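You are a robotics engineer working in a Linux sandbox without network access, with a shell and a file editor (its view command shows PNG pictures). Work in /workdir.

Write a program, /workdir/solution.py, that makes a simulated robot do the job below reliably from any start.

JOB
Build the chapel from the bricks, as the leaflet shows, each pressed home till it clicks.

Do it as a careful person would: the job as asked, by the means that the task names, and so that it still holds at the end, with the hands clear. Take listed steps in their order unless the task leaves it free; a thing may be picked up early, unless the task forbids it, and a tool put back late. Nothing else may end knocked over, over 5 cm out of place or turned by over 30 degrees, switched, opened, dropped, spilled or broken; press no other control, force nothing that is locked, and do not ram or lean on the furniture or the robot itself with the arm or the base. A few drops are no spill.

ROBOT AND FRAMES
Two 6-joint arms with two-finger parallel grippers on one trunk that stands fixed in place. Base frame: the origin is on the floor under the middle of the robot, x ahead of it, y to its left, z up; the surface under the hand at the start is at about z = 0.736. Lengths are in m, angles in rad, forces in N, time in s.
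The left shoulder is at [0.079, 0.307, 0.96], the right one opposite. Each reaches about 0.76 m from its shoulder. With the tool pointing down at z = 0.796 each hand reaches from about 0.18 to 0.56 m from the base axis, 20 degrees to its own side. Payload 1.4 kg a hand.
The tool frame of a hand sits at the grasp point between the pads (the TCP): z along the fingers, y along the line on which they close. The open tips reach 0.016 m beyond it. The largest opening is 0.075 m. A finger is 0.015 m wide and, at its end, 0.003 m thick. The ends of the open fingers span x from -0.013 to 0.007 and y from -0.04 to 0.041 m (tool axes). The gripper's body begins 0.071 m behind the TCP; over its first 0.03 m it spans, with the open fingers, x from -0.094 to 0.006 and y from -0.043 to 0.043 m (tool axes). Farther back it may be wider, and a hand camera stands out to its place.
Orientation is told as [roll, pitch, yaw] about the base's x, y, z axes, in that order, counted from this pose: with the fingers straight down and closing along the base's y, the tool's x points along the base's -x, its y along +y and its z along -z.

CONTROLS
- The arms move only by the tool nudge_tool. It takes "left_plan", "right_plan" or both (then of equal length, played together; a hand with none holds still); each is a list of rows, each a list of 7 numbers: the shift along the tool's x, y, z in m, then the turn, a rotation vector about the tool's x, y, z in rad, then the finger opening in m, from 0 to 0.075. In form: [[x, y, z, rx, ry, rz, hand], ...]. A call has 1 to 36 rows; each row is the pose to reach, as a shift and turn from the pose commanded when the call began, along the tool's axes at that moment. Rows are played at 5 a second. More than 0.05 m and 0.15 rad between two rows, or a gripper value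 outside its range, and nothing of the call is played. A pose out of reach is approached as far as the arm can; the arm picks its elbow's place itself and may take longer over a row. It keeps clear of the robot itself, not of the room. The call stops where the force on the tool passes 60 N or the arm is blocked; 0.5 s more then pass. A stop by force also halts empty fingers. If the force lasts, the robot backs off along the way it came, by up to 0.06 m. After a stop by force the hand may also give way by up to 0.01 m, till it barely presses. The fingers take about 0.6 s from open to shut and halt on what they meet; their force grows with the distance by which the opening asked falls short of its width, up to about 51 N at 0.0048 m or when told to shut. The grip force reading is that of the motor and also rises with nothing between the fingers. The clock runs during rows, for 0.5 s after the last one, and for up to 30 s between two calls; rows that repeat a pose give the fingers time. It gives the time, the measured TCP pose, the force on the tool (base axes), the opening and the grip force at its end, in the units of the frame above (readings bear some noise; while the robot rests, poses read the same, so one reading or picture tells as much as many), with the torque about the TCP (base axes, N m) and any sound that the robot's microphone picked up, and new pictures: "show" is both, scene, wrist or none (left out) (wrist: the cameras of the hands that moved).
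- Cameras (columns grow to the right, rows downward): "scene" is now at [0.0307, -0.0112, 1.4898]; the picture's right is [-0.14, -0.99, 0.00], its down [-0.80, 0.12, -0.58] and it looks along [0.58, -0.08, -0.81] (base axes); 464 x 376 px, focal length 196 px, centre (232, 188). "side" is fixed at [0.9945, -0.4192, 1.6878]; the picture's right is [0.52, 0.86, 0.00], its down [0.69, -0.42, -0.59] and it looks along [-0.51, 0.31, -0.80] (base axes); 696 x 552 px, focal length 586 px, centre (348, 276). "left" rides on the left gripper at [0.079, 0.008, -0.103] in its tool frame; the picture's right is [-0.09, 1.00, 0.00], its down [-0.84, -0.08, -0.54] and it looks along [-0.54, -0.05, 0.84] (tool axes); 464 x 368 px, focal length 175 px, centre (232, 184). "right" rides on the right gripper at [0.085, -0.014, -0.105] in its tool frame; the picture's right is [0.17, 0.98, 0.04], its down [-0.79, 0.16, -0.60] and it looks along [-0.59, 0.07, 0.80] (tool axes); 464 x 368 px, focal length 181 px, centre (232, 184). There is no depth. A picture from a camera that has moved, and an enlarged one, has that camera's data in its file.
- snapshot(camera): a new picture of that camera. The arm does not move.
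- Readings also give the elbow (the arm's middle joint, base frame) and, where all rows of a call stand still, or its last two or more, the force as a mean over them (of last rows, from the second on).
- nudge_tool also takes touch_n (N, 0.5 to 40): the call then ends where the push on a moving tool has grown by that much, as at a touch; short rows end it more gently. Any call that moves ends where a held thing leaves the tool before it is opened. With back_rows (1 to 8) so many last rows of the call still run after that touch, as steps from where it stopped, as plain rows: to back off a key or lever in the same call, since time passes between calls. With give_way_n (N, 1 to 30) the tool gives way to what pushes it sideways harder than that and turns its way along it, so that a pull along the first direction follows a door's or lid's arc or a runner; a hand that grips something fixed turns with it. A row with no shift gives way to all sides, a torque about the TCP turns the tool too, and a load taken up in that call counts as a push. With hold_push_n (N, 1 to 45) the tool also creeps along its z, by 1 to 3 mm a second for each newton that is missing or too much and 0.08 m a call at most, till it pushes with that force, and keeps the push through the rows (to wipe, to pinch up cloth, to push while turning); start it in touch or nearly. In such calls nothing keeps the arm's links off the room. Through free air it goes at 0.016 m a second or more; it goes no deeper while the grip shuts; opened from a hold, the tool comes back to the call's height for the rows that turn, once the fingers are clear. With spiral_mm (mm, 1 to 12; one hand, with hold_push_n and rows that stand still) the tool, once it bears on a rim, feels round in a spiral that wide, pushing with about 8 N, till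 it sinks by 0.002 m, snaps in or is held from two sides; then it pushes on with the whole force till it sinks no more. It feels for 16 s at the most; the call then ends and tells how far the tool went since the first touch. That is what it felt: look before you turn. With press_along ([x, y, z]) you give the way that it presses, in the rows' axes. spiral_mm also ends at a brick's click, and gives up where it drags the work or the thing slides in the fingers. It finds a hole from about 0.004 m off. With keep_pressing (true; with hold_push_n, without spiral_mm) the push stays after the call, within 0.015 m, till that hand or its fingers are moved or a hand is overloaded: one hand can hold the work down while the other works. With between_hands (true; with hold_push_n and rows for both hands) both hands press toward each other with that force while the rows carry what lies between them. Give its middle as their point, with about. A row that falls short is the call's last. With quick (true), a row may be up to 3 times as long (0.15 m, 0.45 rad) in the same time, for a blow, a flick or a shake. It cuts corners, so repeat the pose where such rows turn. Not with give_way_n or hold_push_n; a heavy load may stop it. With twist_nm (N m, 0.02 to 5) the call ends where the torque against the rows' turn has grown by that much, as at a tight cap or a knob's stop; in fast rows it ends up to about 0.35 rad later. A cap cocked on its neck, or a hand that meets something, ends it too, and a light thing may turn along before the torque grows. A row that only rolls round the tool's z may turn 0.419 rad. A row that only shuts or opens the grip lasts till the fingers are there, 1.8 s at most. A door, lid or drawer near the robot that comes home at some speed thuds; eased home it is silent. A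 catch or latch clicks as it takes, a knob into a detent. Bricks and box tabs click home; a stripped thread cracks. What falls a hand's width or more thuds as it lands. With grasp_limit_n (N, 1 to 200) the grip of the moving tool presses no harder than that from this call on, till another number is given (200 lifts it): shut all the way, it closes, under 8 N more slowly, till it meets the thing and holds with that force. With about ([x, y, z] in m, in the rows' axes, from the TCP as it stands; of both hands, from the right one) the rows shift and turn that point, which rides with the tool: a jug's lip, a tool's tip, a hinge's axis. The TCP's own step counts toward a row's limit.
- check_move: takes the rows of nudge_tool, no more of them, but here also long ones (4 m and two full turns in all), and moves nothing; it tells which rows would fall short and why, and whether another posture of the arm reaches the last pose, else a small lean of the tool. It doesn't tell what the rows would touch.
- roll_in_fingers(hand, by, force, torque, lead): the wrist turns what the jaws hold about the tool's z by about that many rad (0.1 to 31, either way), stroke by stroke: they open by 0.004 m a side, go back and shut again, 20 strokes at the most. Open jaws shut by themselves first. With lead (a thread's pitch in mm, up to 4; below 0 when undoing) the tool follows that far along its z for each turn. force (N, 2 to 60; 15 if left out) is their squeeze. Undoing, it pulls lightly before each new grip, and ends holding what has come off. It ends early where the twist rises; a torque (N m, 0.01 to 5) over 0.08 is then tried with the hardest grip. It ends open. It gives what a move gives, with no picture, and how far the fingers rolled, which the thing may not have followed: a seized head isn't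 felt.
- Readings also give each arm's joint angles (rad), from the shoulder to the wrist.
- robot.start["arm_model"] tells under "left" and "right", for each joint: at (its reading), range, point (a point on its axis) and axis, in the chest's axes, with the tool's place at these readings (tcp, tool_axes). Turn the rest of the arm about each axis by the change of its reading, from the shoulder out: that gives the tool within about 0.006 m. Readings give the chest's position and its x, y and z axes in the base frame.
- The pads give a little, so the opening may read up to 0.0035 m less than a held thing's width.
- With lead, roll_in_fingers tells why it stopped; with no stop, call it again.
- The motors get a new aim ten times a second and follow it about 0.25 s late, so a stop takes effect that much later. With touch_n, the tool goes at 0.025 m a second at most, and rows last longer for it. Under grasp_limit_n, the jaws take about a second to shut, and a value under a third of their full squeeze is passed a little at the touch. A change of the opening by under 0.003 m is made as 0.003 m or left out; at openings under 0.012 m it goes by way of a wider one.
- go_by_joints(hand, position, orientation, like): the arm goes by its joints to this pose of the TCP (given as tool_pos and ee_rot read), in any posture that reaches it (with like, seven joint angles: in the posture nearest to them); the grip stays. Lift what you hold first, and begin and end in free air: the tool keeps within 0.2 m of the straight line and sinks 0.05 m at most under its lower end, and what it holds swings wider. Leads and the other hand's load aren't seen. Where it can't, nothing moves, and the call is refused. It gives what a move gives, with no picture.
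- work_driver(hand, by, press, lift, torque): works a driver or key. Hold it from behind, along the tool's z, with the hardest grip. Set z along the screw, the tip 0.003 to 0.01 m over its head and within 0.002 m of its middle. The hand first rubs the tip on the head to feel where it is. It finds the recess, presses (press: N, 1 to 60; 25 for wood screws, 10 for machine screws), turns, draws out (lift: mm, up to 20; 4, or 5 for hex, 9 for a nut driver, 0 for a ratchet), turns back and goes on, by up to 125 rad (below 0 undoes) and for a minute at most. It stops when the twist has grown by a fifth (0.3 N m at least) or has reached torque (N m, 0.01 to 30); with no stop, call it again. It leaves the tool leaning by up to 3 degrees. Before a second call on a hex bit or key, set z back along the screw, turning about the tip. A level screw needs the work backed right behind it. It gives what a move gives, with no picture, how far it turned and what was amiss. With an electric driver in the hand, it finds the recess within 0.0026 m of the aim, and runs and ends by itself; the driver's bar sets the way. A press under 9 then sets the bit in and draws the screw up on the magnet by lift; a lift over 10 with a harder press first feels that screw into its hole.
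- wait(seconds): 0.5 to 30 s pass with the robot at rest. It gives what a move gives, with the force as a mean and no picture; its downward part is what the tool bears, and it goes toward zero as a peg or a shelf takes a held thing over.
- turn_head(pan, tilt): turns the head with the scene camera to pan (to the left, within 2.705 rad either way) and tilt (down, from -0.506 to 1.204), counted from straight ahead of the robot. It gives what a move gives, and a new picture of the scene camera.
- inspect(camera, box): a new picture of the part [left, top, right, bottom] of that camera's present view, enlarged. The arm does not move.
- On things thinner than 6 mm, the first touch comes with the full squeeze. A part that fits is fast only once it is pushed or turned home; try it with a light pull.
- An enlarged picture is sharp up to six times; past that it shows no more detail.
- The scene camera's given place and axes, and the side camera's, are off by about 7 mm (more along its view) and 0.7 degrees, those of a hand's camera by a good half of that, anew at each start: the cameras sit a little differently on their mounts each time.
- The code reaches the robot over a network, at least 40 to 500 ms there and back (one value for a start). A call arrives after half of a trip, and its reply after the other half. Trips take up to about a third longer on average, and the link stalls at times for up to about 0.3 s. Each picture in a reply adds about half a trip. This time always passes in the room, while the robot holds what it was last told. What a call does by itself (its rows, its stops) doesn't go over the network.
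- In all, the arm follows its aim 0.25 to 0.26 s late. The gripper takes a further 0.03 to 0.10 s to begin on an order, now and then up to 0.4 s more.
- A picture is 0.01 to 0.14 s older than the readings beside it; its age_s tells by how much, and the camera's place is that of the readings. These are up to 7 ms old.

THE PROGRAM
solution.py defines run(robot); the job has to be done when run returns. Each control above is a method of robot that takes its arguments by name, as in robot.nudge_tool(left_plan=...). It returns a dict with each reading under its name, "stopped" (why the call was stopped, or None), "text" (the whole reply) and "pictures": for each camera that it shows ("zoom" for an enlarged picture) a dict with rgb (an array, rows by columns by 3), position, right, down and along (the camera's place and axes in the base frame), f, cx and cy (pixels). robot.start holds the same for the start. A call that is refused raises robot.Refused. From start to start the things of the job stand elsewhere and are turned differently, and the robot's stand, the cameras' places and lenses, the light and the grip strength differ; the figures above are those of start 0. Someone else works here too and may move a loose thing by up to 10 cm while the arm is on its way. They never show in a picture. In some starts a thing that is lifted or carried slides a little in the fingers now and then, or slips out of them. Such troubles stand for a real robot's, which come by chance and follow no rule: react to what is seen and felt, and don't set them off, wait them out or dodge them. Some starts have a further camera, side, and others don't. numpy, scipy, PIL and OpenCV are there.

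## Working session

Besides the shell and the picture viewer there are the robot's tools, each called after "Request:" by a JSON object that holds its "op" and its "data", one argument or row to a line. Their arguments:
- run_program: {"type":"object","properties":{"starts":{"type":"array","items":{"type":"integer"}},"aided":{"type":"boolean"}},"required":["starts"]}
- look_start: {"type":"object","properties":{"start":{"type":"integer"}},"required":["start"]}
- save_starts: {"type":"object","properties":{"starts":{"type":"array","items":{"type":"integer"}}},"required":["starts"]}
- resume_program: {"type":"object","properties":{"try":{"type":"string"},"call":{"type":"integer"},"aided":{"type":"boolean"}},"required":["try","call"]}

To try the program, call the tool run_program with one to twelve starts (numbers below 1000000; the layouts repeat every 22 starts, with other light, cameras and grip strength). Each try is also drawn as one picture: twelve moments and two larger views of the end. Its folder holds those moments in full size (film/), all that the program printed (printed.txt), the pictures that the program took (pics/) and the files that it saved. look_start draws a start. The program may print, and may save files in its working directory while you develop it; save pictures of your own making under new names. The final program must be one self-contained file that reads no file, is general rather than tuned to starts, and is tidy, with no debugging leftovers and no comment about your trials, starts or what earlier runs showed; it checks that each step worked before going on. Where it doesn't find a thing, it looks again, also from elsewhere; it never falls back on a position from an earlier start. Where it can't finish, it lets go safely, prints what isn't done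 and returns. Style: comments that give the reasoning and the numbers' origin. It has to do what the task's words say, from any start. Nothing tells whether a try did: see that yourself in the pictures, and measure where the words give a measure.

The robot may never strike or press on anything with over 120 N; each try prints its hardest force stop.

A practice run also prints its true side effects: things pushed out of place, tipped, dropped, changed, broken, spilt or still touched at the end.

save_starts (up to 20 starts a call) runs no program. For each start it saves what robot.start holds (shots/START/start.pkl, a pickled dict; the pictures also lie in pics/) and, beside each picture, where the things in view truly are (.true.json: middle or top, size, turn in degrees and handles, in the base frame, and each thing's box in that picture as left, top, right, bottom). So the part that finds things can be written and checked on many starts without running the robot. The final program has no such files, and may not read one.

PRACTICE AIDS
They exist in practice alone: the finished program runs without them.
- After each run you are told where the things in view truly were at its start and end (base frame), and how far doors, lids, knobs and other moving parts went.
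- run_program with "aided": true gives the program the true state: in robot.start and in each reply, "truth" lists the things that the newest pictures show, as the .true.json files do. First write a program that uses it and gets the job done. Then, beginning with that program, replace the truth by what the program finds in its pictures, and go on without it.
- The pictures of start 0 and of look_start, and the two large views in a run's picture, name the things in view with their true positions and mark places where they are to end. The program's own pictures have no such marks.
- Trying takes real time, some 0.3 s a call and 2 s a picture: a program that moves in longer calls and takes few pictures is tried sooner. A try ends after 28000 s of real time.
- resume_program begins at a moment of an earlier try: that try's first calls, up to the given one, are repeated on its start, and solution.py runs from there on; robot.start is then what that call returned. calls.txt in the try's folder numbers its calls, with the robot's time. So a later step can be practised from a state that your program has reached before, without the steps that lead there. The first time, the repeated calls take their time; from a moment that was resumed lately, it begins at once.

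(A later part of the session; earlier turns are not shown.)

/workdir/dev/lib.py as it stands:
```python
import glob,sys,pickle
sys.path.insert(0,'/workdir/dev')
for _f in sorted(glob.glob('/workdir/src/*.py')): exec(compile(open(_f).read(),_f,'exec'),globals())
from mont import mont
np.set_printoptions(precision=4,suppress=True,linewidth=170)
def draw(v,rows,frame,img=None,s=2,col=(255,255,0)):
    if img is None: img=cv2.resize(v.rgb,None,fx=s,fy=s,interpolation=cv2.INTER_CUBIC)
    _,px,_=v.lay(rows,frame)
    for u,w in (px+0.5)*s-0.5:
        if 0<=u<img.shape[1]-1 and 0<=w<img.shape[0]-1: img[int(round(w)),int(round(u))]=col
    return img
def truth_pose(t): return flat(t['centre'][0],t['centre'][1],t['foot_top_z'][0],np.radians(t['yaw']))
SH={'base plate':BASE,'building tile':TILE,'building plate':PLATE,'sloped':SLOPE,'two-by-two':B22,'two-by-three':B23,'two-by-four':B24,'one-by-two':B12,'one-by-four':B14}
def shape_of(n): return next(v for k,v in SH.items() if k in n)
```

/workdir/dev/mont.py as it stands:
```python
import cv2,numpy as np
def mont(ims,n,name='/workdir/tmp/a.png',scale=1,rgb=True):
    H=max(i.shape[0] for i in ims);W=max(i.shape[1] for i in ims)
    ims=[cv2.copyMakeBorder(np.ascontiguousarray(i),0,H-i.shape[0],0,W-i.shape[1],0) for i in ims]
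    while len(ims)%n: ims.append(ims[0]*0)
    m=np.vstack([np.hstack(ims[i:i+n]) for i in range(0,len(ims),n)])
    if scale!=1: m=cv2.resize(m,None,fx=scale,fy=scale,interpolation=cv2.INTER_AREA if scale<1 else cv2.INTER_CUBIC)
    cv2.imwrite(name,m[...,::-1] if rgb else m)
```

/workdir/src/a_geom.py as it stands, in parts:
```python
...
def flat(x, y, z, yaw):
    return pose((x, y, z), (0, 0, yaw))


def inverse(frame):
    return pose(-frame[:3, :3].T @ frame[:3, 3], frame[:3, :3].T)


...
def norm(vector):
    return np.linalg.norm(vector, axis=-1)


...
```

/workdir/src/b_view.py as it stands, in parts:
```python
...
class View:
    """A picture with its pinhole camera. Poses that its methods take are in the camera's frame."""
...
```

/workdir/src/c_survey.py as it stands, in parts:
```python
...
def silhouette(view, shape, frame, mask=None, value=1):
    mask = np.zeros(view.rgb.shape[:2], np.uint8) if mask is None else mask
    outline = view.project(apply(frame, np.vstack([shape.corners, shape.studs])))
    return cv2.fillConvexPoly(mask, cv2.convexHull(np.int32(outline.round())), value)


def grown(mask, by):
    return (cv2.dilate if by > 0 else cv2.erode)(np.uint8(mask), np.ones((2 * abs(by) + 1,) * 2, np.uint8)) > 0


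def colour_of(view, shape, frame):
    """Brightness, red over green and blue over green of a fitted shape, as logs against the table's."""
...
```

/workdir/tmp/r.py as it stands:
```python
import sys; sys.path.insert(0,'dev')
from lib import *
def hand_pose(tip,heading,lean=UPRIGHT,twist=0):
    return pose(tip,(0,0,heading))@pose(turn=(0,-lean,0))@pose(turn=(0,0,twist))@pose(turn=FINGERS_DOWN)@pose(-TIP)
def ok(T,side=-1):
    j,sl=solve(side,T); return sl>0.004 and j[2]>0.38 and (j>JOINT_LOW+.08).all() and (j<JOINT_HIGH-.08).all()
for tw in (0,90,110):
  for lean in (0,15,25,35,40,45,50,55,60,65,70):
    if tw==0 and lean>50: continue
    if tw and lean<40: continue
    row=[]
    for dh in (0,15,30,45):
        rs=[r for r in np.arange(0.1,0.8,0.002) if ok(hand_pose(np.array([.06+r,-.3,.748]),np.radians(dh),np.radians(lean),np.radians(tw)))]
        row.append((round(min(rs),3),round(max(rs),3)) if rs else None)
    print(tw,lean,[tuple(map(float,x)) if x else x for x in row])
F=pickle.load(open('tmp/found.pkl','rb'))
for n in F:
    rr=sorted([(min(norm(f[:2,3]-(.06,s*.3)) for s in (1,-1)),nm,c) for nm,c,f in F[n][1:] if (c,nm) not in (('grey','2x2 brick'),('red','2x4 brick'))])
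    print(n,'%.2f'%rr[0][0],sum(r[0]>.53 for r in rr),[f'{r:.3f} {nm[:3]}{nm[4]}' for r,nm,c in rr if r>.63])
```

View /workdir/tmp/b.png

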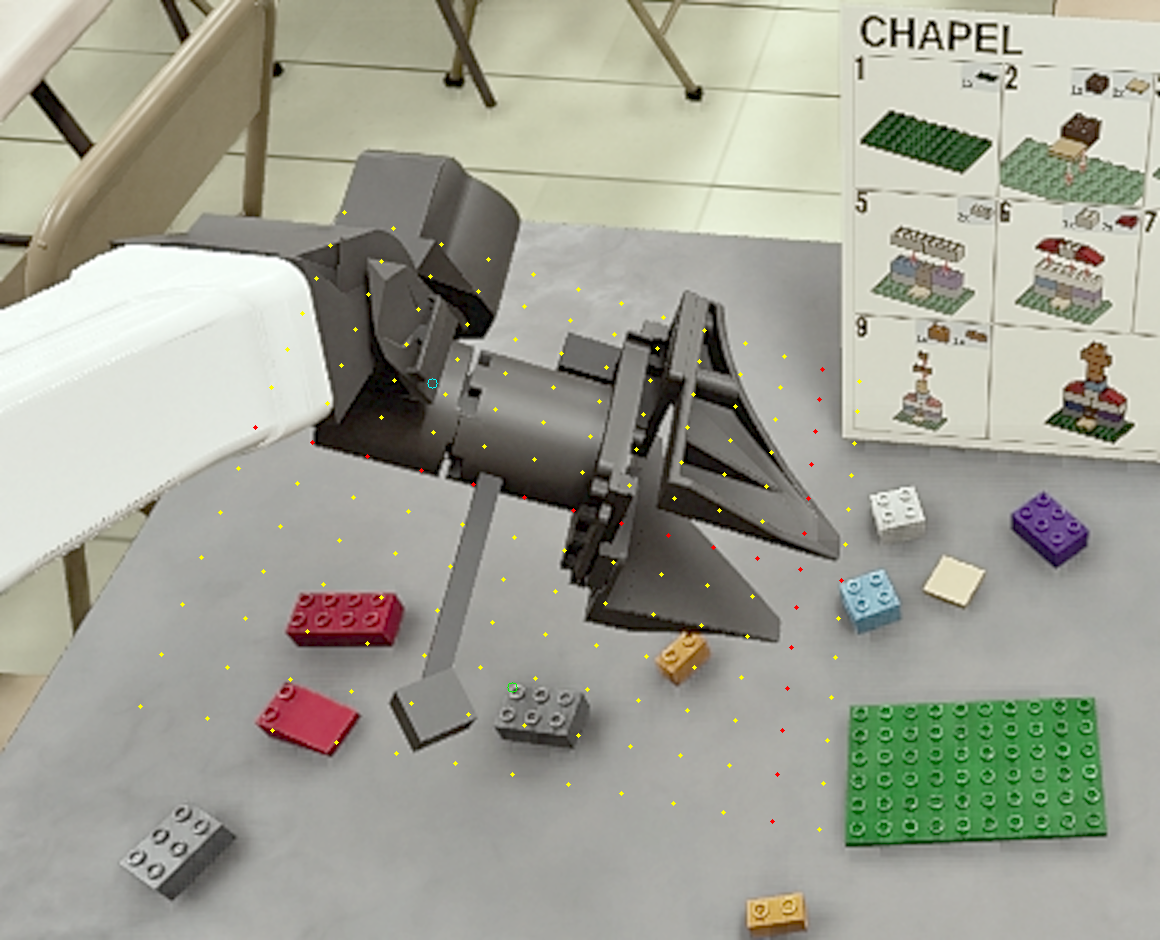

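Request:
{"op": "run_program", "data": {
  "starts": [2,14],
  "aided": true
}}

```text
start 2: the program ran to its end; ended at 137 s after 122 calls; force stops 0; side effects: none; picture: runs/018_start2/film.png
truly, at the start (base frame, m): green base plate middle [0.422, 0.015, 0.751], turned 93.0 degrees; beige two-by-two building tile middle [0.564, 0.038, 0.749], turned 155.0 degrees; brown two-by-two brick middle [0.277, -0.092, 0.758], turned -11.0 degrees; grey two-by-three brick middle [0.365, 0.496, 0.758], turned 149.0 degrees; grey two-by-three brick middle [0.455, 0.299, 0.758], turned -98.0 degrees; blue two-by-three brick middle [0.449, -0.345, 0.758], turned -74.0 degrees; brown two-by-two brick middle [0.585, 0.241, 0.758], turned 98.0 degrees; purple two-by-three brick middle [0.605, -0.029, 0.758], turned -139.0 degrees; white two-by-four brick middle [0.374, -0.386, 0.758], turned -137.0 degrees; white two-by-four brick middle [0.515, -0.149, 0.758], turned -159.0 degrees; red two-by-three sloped brick middle [0.453, 0.447, 0.758], turned -108.0 degrees; white two-by-two brick middle [0.618, 0.079, 0.758], turned -164.0 degrees; red two-by-three sloped brick middle [0.542, -0.312, 0.758], turned -173.0 degrees; light blue two-by-two brick middle [0.543, 0.094, 0.758], turned -66.0 degrees; red two-by-two building plate middle [0.285, -0.153, 0.751], turned 72.0 degrees; yellow one-by-two brick middle [0.309, -0.251, 0.758], turned -97.0 degrees
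truly, at the end (base frame, m): green base plate middle [0.452, 0.088, 0.751], turned 93.0 degrees; beige two-by-two building tile middle [0.564, 0.038, 0.749], turned 155.0 degrees; brown two-by-two brick middle [0.277, -0.092, 0.758], turned -11.0 degrees; grey two-by-three brick middle [0.365, 0.496, 0.758], turned 149.0 degrees; grey two-by-three brick middle [0.455, 0.299, 0.758], turned -98.0 degrees; blue two-by-three brick middle [0.449, -0.345, 0.758], turned -74.0 degrees; brown two-by-two brick middle [0.585, 0.241, 0.758], turned 98.0 degrees; purple two-by-three brick middle [0.605, -0.029, 0.758], turned -139.0 degrees; white two-by-four brick middle [0.374, -0.386, 0.758], turned -137.0 degrees; white two-by-four brick middle [0.515, -0.149, 0.758], turned -159.0 degrees; red two-by-three sloped brick middle [0.453, 0.447, 0.758], turned -108.0 degrees; white two-by-two brick middle [0.618, 0.079, 0.758], turned -164.0 degrees; red two-by-three sloped brick middle [0.542, -0.312, 0.758], turned -173.0 degrees; light blue two-by-two brick middle [0.543, 0.094, 0.758], turned -66.0 degrees; red two-by-two building plate middle [0.285, -0.153, 0.751], turned 72.0 degrees; yellow one-by-two brick middle [0.309, -0.251, 0.758], turned -97.0 degrees
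run [  0.   30.4  29.5 -59.9   0.    0. ] [-0.6  0.8  1.4  0.8  1.8  0.8]

start 14: the program ran to its end; ended at 184 s after 123 calls; force stops 0; side effects: none; picture: runs/018_start14/film.png
truly, at the start (base frame, m): green base plate middle [0.293, -0.137, 0.749], turned 148.0 degrees; beige two-by-two building tile middle [0.273, -0.232, 0.747], turned -152.0 degrees; brown two-by-two brick middle [0.593, 0.238, 0.756], turned 59.0 degrees; grey two-by-three brick middle [0.395, -0.217, 0.756], turned 139.0 degrees; grey two-by-three brick middle [0.324, -0.004, 0.756], turned -124.0 degrees; blue two-by-three brick middle [0.668, 0.314, 0.756], turned 44.0 degrees; brown two-by-two brick middle [0.334, 0.144, 0.756], turned 34.0 degrees; purple two-by-three brick middle [0.517, -0.14, 0.756], turned 164.0 degrees; white two-by-four brick middle [0.434, -0.097, 0.756], turned 12.0 degrees; white two-by-four brick middle [0.645, 0.119, 0.756], turned -18.0 degrees; red two-by-three sloped brick middle [0.479, -0.444, 0.756], turned 57.0 degrees; white two-by-two brick middle [0.548, -0.331, 0.756], turned 122.0 degrees; red two-by-three sloped brick middle [0.597, -0.11, 0.756], turned -61.0 degrees; light blue two-by-two brick middle [0.427, -0.019, 0.756], turned 147.0 degrees; red two-by-two building plate middle [0.59, -0.26, 0.749], turned 113.0 degrees; yellow one-by-two brick middle [0.501, 0.084, 0.756], turned -29.0 degrees
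truly, at the end (base frame, m): green base plate middle [0.293, -0.137, 0.749], turned 148.0 degrees; beige two-by-two building tile middle [0.273, -0.232, 0.747], turned -152.0 degrees; brown two-by-two brick middle [0.593, 0.238, 0.756], turned 59.0 degrees; grey two-by-three brick middle [0.395, -0.217, 0.756], turned 139.0 degrees; grey two-by-three brick middle [0.324, -0.004, 0.756], turned -124.0 degrees; blue two-by-three brick middle [0.668, 0.314, 0.756], turned 44.0 degrees; brown two-by-two brick middle [0.334, 0.144, 0.756], turned 34.0 degrees; purple two-by-three brick middle [0.517, -0.14, 0.756], turned 164.0 degrees; white two-by-four brick middle [0.434, -0.097, 0.756], turned 12.0 degrees; white two-by-four brick middle [0.645, 0.119, 0.756], turned -18.0 degrees; red two-by-three sloped brick middle [0.479, -0.444, 0.756], turned 57.0 degrees; white two-by-two brick middle [0.548, -0.331, 0.756], turned 122.0 degrees; red two-by-three sloped brick middle [0.597, -0.11, 0.756], turned -61.0 degrees; light blue two-by-two brick middle [0.427, -0.019, 0.756], turned 147.0 degrees; red two-by-two building plate middle [0.59, -0.26, 0.749], turned 113.0 degrees; yellow one-by-two brick middle [0.501, 0.084, 0.756], turned -29.0 degrees
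run [  0.   58.2  28.6 -86.8   0.    0. ] [0.6 0.3 2.3 0.4 1.8 1.2]
```

```bash
cd /workdir; cat > tmp/j2.py <<'E'
import sys; sys.path.insert(0,'dev')
from lib import *
np.set_printoptions(precision=1)
for d in sys.argv[1:]:
    L,plate,side=pickle.load(open(d+'/L.pkl','rb')); print(d,L[0][2].round(3).tolist(),L[0][3].tolist())
    r0=L[0][3]; T0=L[0][5]; az=L[0][2][0]; Rz=flat(0,0,0,-az)[:3,:3]
    for i,(tag,aim,q,raw,dP,tool) in enumerate(L):
        dr=np.delete(raw-r0,2)*1e3; rd=Rz@(tool[:3,3]-T0[:3,3])*1e3; vis=-Rz@plate[:3,:3]@dP[:3,3]*1e3
        print(tag,'raw',dr.round().astype(int),'lag',((aim-q)*1e3).round().astype(int),'read',rd,'vis-read',vis)
E
python tmp/j2.py runs/018_start14; python tmp/j2.py runs/018_start2 | awk 'NR%3==0' | cut -c1-140
```

```text
runs/018_start14 [0.639, 0.275, 2.316, 0.417, 1.796, 1.172] [0.639, 0.276, 0.0, 2.316, 0.417, 1.796, 1.173]
j4 raw [0 0 0 0 0 0] lag [  3   2   0 -18   1   3] read [0. 0. 0.] vis-read [-0.5  0.7 -0.5]
j4 raw [0 0 0 4 0 0] lag [  2   3   0 -22   0   1] read [-0.8  0.2  0.1] vis-read [-0.6  0.5 -0.7]
j4 raw [2 0 0 0 0 0] lag [  1   3   0 -20   1   1] read [0.  0.5 0.2] vis-read [-0.4  0.2 -0.7]
j4 raw [2 0 0 7 0 0] lag [  0   2   1 -26  -1   1] read [-1.5  0.3  0.1] vis-read [-0.4  0.5 -0.5]
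j4 raw [0 0 0 0 0 0] lag [  3   2  -1 -18   1   3] read [ 0.1  0.1 -0.2] vis-read [-0.7  0.6 -0.3]
j4 raw [0 0 0 4 0 0] lag [  3   2   0 -26   2   4] read [-0.8 -0.   0.1] vis-read [-0.7  0.7 -0.6]
j4 raw [2 0 0 0 0 0] lag [  2   2   0 -24   0   2] read [ 0.1  0.1 -0. ] vis-read [-0.5  0.5 -0.5]
j4 raw [ 0  0  0 -3  0  0] lag [  3   2   1 -23   0   2] read [ 1.2 -0.2  0.1] vis-read [-0.7  0.8 -0.7]
j3 raw [ 0  0 12 -3 -2  0] lag [ 0  1  9 -2  1 -1] read [-4.3  0.1 -1.9] vis-read [-0.1  0.7 -0.8]
j3 raw [ 3  0  0 -2 -2  2] lag [-3  0 20 -3  2  0] read [-0.3  0.9 -0.3] vis-read [-0.1 -0.4 -0.4]
j3 raw [ 0 -2 14 -2 -2  0] lag [-1  0  9 -4  1 -1] read [-5.3  0.2 -2.3] vis-read [-0.4  0.7 -0.6]
j3 raw [-2 -2 16  0 -2  0] lag [ 2  0  5 -3  2  1] read [-6.6 -0.4 -2.8] vis-read [-0.3  1.2 -0.6]
j3 raw [-2  0 14  0 -2  0] lag [ 2 -1  9 -4  2 -1] read [-6.1 -0.4 -2.7] vis-read [-0.1  1.2 -0.4]
j3 raw [-2  0 14  0 -2  0] lag [ 0  0 11 -3  1 -2] read [-5.6 -0.  -2.5] vis-read [-0.1  0.8 -0.4]
j3 raw [ 0  0 14  0 -2  0] lag [ 0  0 13 -2  1 -2] read [-5.7  0.1 -2.6] vis-read [-0.5  0.8 -0.5]
j3 raw [ 0  0 14 -3 -2  0] lag [ 0  0 14  0  1 -2] read [-5.3  0.2 -2.7] vis-read [ 0.   0.6 -0.3]
j1 raw [ 2  0 14 -3 -2  2] lag [10  1  0  1  1  2] read [-4.9  0.4 -2.4] vis-read [-0.5 -0.2 -0.6]
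j1 raw [ 2  0 14 -3 -2  2] lag [9 1 0 1 1 2] read [-4.9  0.6 -2.4] vis-read [-0.5 -0.3 -0.6]
j1 raw [ 3  0 14 -3 -2  0] lag [8 1 0 1 1 1] read [-4.9  0.8 -2.4] vis-read [-0.5 -0.1 -0.6]
j1 raw [ 3  0 14 -3 -2  0] lag [8 1 0 1 1 1] read [-4.9  0.8 -2.4] vis-read [-0.5 -0.1 -0.6]
j1 raw [ 3  0 14 -3 -2  0] lag [ 8  1 -1  2  1  1] read [-5.1  1.4 -2.5] vis-read [-0.3 -0.3 -0.5]
j1 raw [ 7  0 14 -3 -2  2] lag [8 0 1 1 1 3] read [-4.7  1.9 -2.4] vis-read [-0.6 -0.1 -0.6]
j1 raw [ 9  0 14 -5 -2  2] lag [9 0 1 1 1 2] read [-4.7  2.1 -2.5] vis-read [-0.7 -0.1 -0.5]
j1 raw [ 9  0 14 -3 -2  0] lag [11  0  1  1  1  3] read [-4.7  2.2 -2.4] vis-read [-0.7 -0.  -0.6]
j5 raw [ 5  0 14 -3 -7  0] lag [ 1 -1  0 -2 22 -2] read [-5.   2.8 -2.6] vis-read [-0.1  0.6 -0.5]
j5 raw [ 5  0 14 -3 -5  0] lag [ 3 -1  0  0 20  0] read [-5.   1.9 -2.6] vis-read [-0.3  1.1 -0.5]
j5 raw [ 7  0 14 -3 -4  0] lag [ 2  0 -1  0 20  0] read [-5.   2.1 -2.5] vis-read [-0.3  0.6 -0.5]
j5 raw [ 3  0 14 -3 -4  0] lag [ 4  0 -1  0 20  0] read [-5.1  1.6 -2.6] vis-read [-0.2  1.5 -0.4]
j5 raw [ 7  0 14 -3 -4  0] lag [ 2  0 -1  0 21 -1] read [-5.   2.1 -2.5] vis-read [-0.3  0.7 -0.5]
j5 raw [ 3  0 14 -3 -2  0] lag [ 4  0  0 -2 21 -2] read [-5.2  1.1 -2.4] vis-read [-0.1  1.3 -0.6]
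j5 raw [ 7  0 14 -3  2  0] lag [-1  1 -1 -1 19 -3] read [-5.   1.6 -2.4] vis-read [-0.3  0.5 -0.7]
j5 raw [ 7  0 14 -3  3  0] lag [ 1  0  0 -3 19 -2] read [-5.1  0.8 -2.3] vis-read [-0.2  0.7 -0.7]
v20 raw [ 5  8 21  2  3  2] lag [  1  15  13 -23   1  -1] read [-11.3   0.7  -6. ] vis-read [ 0.3  0.9 -0.4]
v20 raw [ 5  5 21  2  3  2] lag [  1  19  15 -22   1   0] read [-9.7  0.7 -4.8] vis-read [-0.   0.8 -0.2]
v20 raw [ 7  3 28 -5  3  2] lag [ -1  21   7 -16   1  -1] read [-11.4   1.1  -5.7] vis-read [ 0.3  0.4 -0.5]
v20 raw [  5   2  31 -10   3   2] lag [ 1 25  2 -9  1 -1] read [-11.4   0.6  -5.7] vis-read [ 0.6  0.9 -0.4]
v20 raw [ 7  7 12  9  3  2] lag [  0  19  20 -29   1   1] read [-9.2  1.  -4. ] vis-read [ 0.2  0.4 -0.6]
v20 raw [ 7  7 19  2  3  2] lag [ -1  19  14 -21   1   0] read [-9.9  1.3 -4.9] vis-read [ 0.4  0.2 -0.5]
v20 raw [ 5  7 23 -5  3  2] lag [  1  20  11 -16   1  -1] read [-9.9  0.7 -5.4] vis-read [ 0.6  0.7 -0.6]
v20 raw [ 5  8 21 -3  3  0] lag [  2  15  14 -17   1  -1] read [-9.4  0.5 -5.8] vis-read [ 0.4  1.  -0.1]
v40 raw [ 5  3 23  4  3  2] lag [  1  21  12 -23   1  -1] read [-10.9   0.8  -4.9] vis-read [ 0.5  0.8 -0.4]
v40 raw [ 5  2 28 -5  3  2] lag [  2  24   6 -15   2  -1] read [-11.1   0.8  -5.2] vis-read [-0.8  0.7 -1.4]
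v40 raw [ 7  7 18  2  3  2] lag [ -1  19  16 -22   0  -1] read [-9.3  1.1 -4.7] vis-read [ 0.3  0.4 -0.4]
v40 raw [ 3  0 21  7  3  0] lag [  2  24  14 -27   0  -1] read [-10.5   0.4  -3.7] vis-read [ 0.3  1.3 -0.4]
v40 raw [ 3  3 23 -3  3  0] lag [  2  20  12 -17   0   0] read [-9.5  0.2 -4.9] vis-read [ 0.5  1.3 -0.4]
v40 raw [ 5  3 21  2  3  2] lag [  1  21  14 -23   1  -1] read [-10.2   0.6  -4.5] vis-read [ 0.1  0.9 -0.3]
v40 raw [ 5  5 23 -3  3  2] lag [  1  19  12 -17   2   0] read [-9.6  1.  -5.2] vis-read [-0.8  0.4 -1.3]
v40 raw [  7   8  30 -12   3   2] lag [ 0 17  4 -7  2 -1] read [-11.    1.3  -7.1] vis-read [ 0.6  0.2 -0.5]
j2 raw [  7  12  30 -16   3   2] lag [-1 19  2  1 -1  0] read [-11.2   1.4  -8.3] vis-read [-0.1  0.2 -0.4]
j2 raw [  7  19  30 -16   2   2] lag [ 0 12  1  1  0  1] read [-12.8   1.3 -10.1] vis-read [ 0.2  0.2 -0.5]
j2 raw [  7  17  30 -16   3   2] lag [ 0 16 -1  3 -2  1] read [-12.1   1.   -9.4] vis-read [ 0.2  0.5 -0.4]
j2 raw [  9  14  30 -14   2   2] lag [-1 20  0  2  1  0] read [-11.6   1.7  -8.5] vis-read [ 0.3 -0.2 -0.3]
j2 raw [  5  17  30 -14   2   2] lag [ 1 14  0  1  0  1] read [-12.5   1.   -9.7] vis-read [ 0.4  0.5 -0.3]
j2 raw [  7  19  30 -16   2   2] lag [ 0 14  0  2 -1  0] read [-12.5   1.3  -9.9] vis-read [ 0.3  0.3 -0.3]
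j2 raw [  9  17  30 -16   2   2] lag [-2 14  2  0 -1 -1] read [-12.1   1.7  -9.5] vis-read [ 0.1 -0.1 -0.4]
j2 raw [  9  21  30 -14   2   2] lag [-3 11  1  1 -1 -1] read [-12.6   1.9 -10.3] vis-read [-0.1 -0.3 -0.6]
j4 raw [ 0  0  0 10  0  0] lag [  2   2  -2 -27   1   2] read [-2.7 -0.1 -0.1] vis-read [-0.4  0.9 -0.7]
j4 raw [0 0 0 8 0 0] lag [  2   1  -1 -27   1   1] read [-2.1 -0.1 -0.1] vis-read [-0.4  0.8 -0.8]
j4 raw [ 0  0  0 -7  0  0] lag [  2   2  -2 -17   1   2] read [1.7 0.  0.2] vis-read [-0.4  0.6 -0.8]
j3 raw [ 0  0  9 -7  2  0] lag [ 1  0 12 -2  0 -1] read [-1.4 -0.2 -1.7] vis-read [ 0.4  0.6 -1. ]
j3 raw [ 0  0 16 -7  2  0] lag [ 1  0  9 -3  0 -1] read [-3.9 -0.2 -3.3] vis-read [ 0.3  0.8 -1.4]
j1 raw [ 0  0 19 -7  2  0] lag [10 -1  1  0  0  0] read [-4.8 -0.4 -4.5] vis-read [-0.  -0.4 -0.8]
j1 raw [ 0  0 19 -7  2  0] lag [ 9 -1  2 -2 -1  0] read [-4.9 -0.2 -4.6] vis-read [ 0.1 -0.2 -0.8]
j1 raw [-7  0 19 -6  2  0] lag [ 8 -1  3 -3 -1 -1] read [-4.7  2.9 -4.3] vis-read [-0.1 -0.3 -1.1]
j5 raw [-7  0 19 -6  6  0] lag [ 2  1 -2  2 21  1] read [-4.9  3.6 -4.3] vis-read [-0.   0.8 -0.9]
j5 raw [-7  0 19 -6  2  0] lag [ 2  0 -1  1 21  1] read [-4.9  3.1 -4.3] vis-read [-0.   0.8 -0.9]
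j5 raw [-7  0 19 -6 -3  0] lag [ 2  1 -2  2 22  3] read [-4.8  2.6 -4.4] vis-read [-0.2  0.6 -0.9]
v20 raw [-7 -2 26 -6 -1  0] lag [  1  28  13 -19   1  -1] read [-7.4  2.4 -5.2] vis-read [ 0.6  0.4 -0.5]
v20 raw [-5  0 30  0 -1  0] lag [  1  25  10 -25   1  -1] read [-10.4   2.1  -7.1] vis-read [0.2 0.7 0.2]
v40 raw [-5 -2 26 -6 -1  0] lag [  0  28  14 -19  -1  -3] read [-7.   2.3 -5. ] vis-read [ 0.1  0.6 -0.3]
v40 raw [-5 -4 24 -2 -1  0] lag [  1  29  15 -22   0  -2] read [-7.1  2.3 -4.2] vis-read [ 0.2  0.6 -0.3]
v40 raw [-5  0 23 -4 -1  0] lag [  2  24  19 -24   0  -1] read [-7.1  1.6 -5.3] vis-read [0.1 1.3 0. ]
j2 raw [-7 -4 30 -9 -1  0] lag [-1 23  1  0  1  1] read [-7.8  2.6 -5.5] vis-read [ 0.5  0.3 -0.2]
j2 raw [-7 -7 30 -9 -1  0] lag [-1 26  3 -2  1  0] read [-7.2  2.9 -4. ] vis-read [ 0.4 -0.  -0.2]
j2 raw [-5 -7 31 -9 -1  0] lag [ 1 27  1  1  2  1] read [-7.2  2.  -4. ] vis-read [ 0.3  0.8 -0.2]
```

View /workdir/runs/018_start2/film.png

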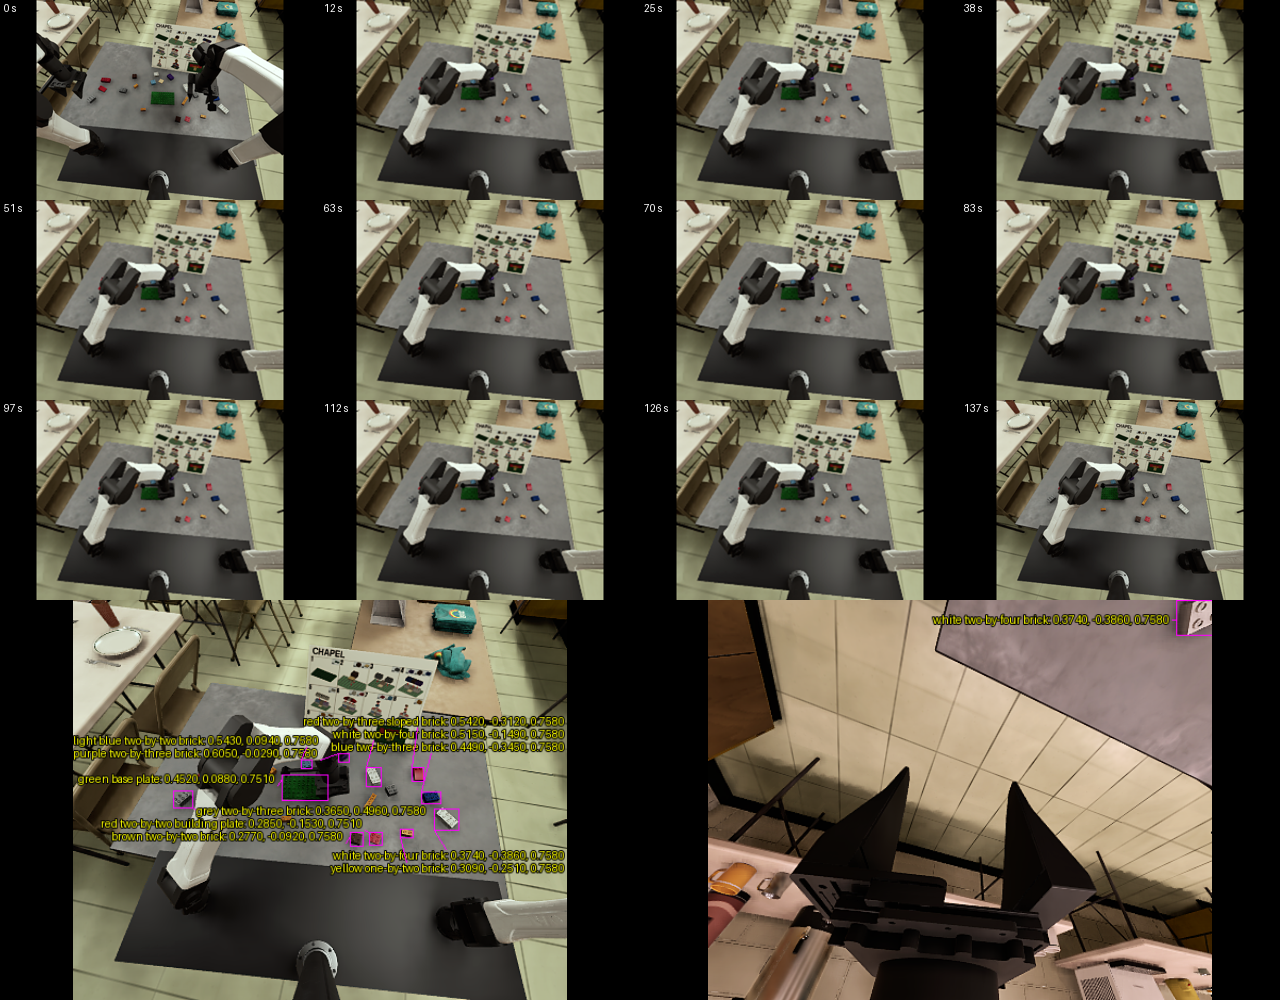

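```bash
cd /workdir; cat > tmp/r2.py <<'E'
exec(open('tmp/r.py').read().split('for tw')[0])
for lean in (14.8,25):
  for z in (0.02,0.06,0.1,0.14,0.18,0.2,0.22,0.25):
    row=[]
    for dh in (0,45,90):
        rs=[r for r in np.arange(0.1,0.8,0.004) if ok(hand_pose(np.array([.06+r,-.3,.742+z]),np.radians(dh),np.radians(lean)))]
        row.append((round(min(rs),3),round(max(rs),3)) if rs else None)
    print(lean,z,[tuple(map(float,x)) if x else x for x in row])
S=pickle.load(open('tmp/surveys.pkl','rb')); F=pickle.load(open('tmp/found.pkl','rb'))
for n in S:
    pic,TR=S[n]; v=View(pic); w=[t for t in TR if t['name'].startswith('white two-by-two')][0]; o=[]
    for nm,c,f in sorted([x for x in F[n] if x[0]=='2x2 brick' and x[1] in('white','grey')],key=lambda x:norm(x[2][:2,3]-w['centre'][:2])):
        m=grown(silhouette(v,B22,inverse(v.frame)@f),-1); L=np.sort(np.log(v.rgb[m]+12.).mean(1))
        o.append(np.r_[colour_of(v,B22,inverse(v.frame)@f),L[len(L)//10:len(L)//2].mean()])
    print(n,(o[0]-o[1]).round(2),end='; ')
E
python tmp/r2.py
```

```text
14.8 0.02 [(0.128, 0.548), (0.12, 0.54), (0.108, 0.528)]
14.8 0.06 [(0.1, 0.54), (0.1, 0.536), (0.1, 0.52)]
14.8 0.1 [(0.1, 0.532), (0.1, 0.524), (0.1, 0.508)]
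14.8 0.14 [(0.1, 0.516), (0.1, 0.512), (0.1, 0.484)]
14.8 0.18 [(0.1, 0.5), (0.1, 0.492), (0.1, 0.448)]
14.8 0.2 [(0.1, 0.488), (0.1, 0.476), (0.116, 0.424)]
14.8 0.22 [(0.1, 0.476), (0.1, 0.46), (0.148, 0.392)]
14.8 0.25 [(0.1, 0.448), (0.124, 0.424), (0.248, 0.292)]
25 0.02 [(0.18, 0.592), (0.152, 0.572), (0.1, 0.524)]
25 0.06 [(0.136, 0.588), (0.1, 0.568), (0.1, 0.516)]
25 0.1 [(0.1, 0.58), (0.1, 0.556), (0.1, 0.504)]
25 0.14 [(0.1, 0.564), (0.1, 0.544), (0.1, 0.476)]
25 0.18 [(0.1, 0.548), (0.1, 0.528), (0.116, 0.44)]
25 0.2 [(0.1, 0.54), (0.1, 0.516), (0.144, 0.412)]
25 0.22 [(0.1, 0.528), (0.1, 0.508), (0.184, 0.376)]
25 0.25 [(0.1, 0.508), (0.124, 0.484), None]
1 [ 0.91  0.04 -0.07  0.85]; 11 [ 0.61  0.04 -0.06  0.64]; 13 [ 1.06  0.01 -0.05  0.83]; 16 [ 0.9   0.02 -0.09  0.87]; 3 [ 1.02  0.01 -0.02  0.92]; 4 [ 0.93  0.02 -0.08  0.8 ]; 6 [ 0.88  0.03 -0.06  0.85]; 8 [ 1.14  0.06 -0.1   1.01]; 10 [ 1.21  0.01 -0.07  1.05]; 15 [ 0.81  0.03 -0.06  0.71]; 9 [ 0.93  0.   -0.04  0.85]; 0 [ 0.7   0.06 -0.11  0.68]; 12 [ 0.89  0.08 -0.06  0.72]; 14 [ 0.58  0.06 -0.08  0.62]; 17 [ 0.88  0.01 -0.1   0.72]; 18 [ 1.02  0.05 -0.11  0.91]; 19 [ 0.67  0.03 -0.05  0.7 ]; 2 [ 0.92 -0.   -0.04  0.75]; 20 [ 0.7   0.03 -0.11  0.74]; 21 [ 0.71  0.03 -0.09  0.72]; 5 [ 0.92  0.03 -0.07  0.89]; 7 [ 0.64  0.05 -0.06  0.61]; 
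```

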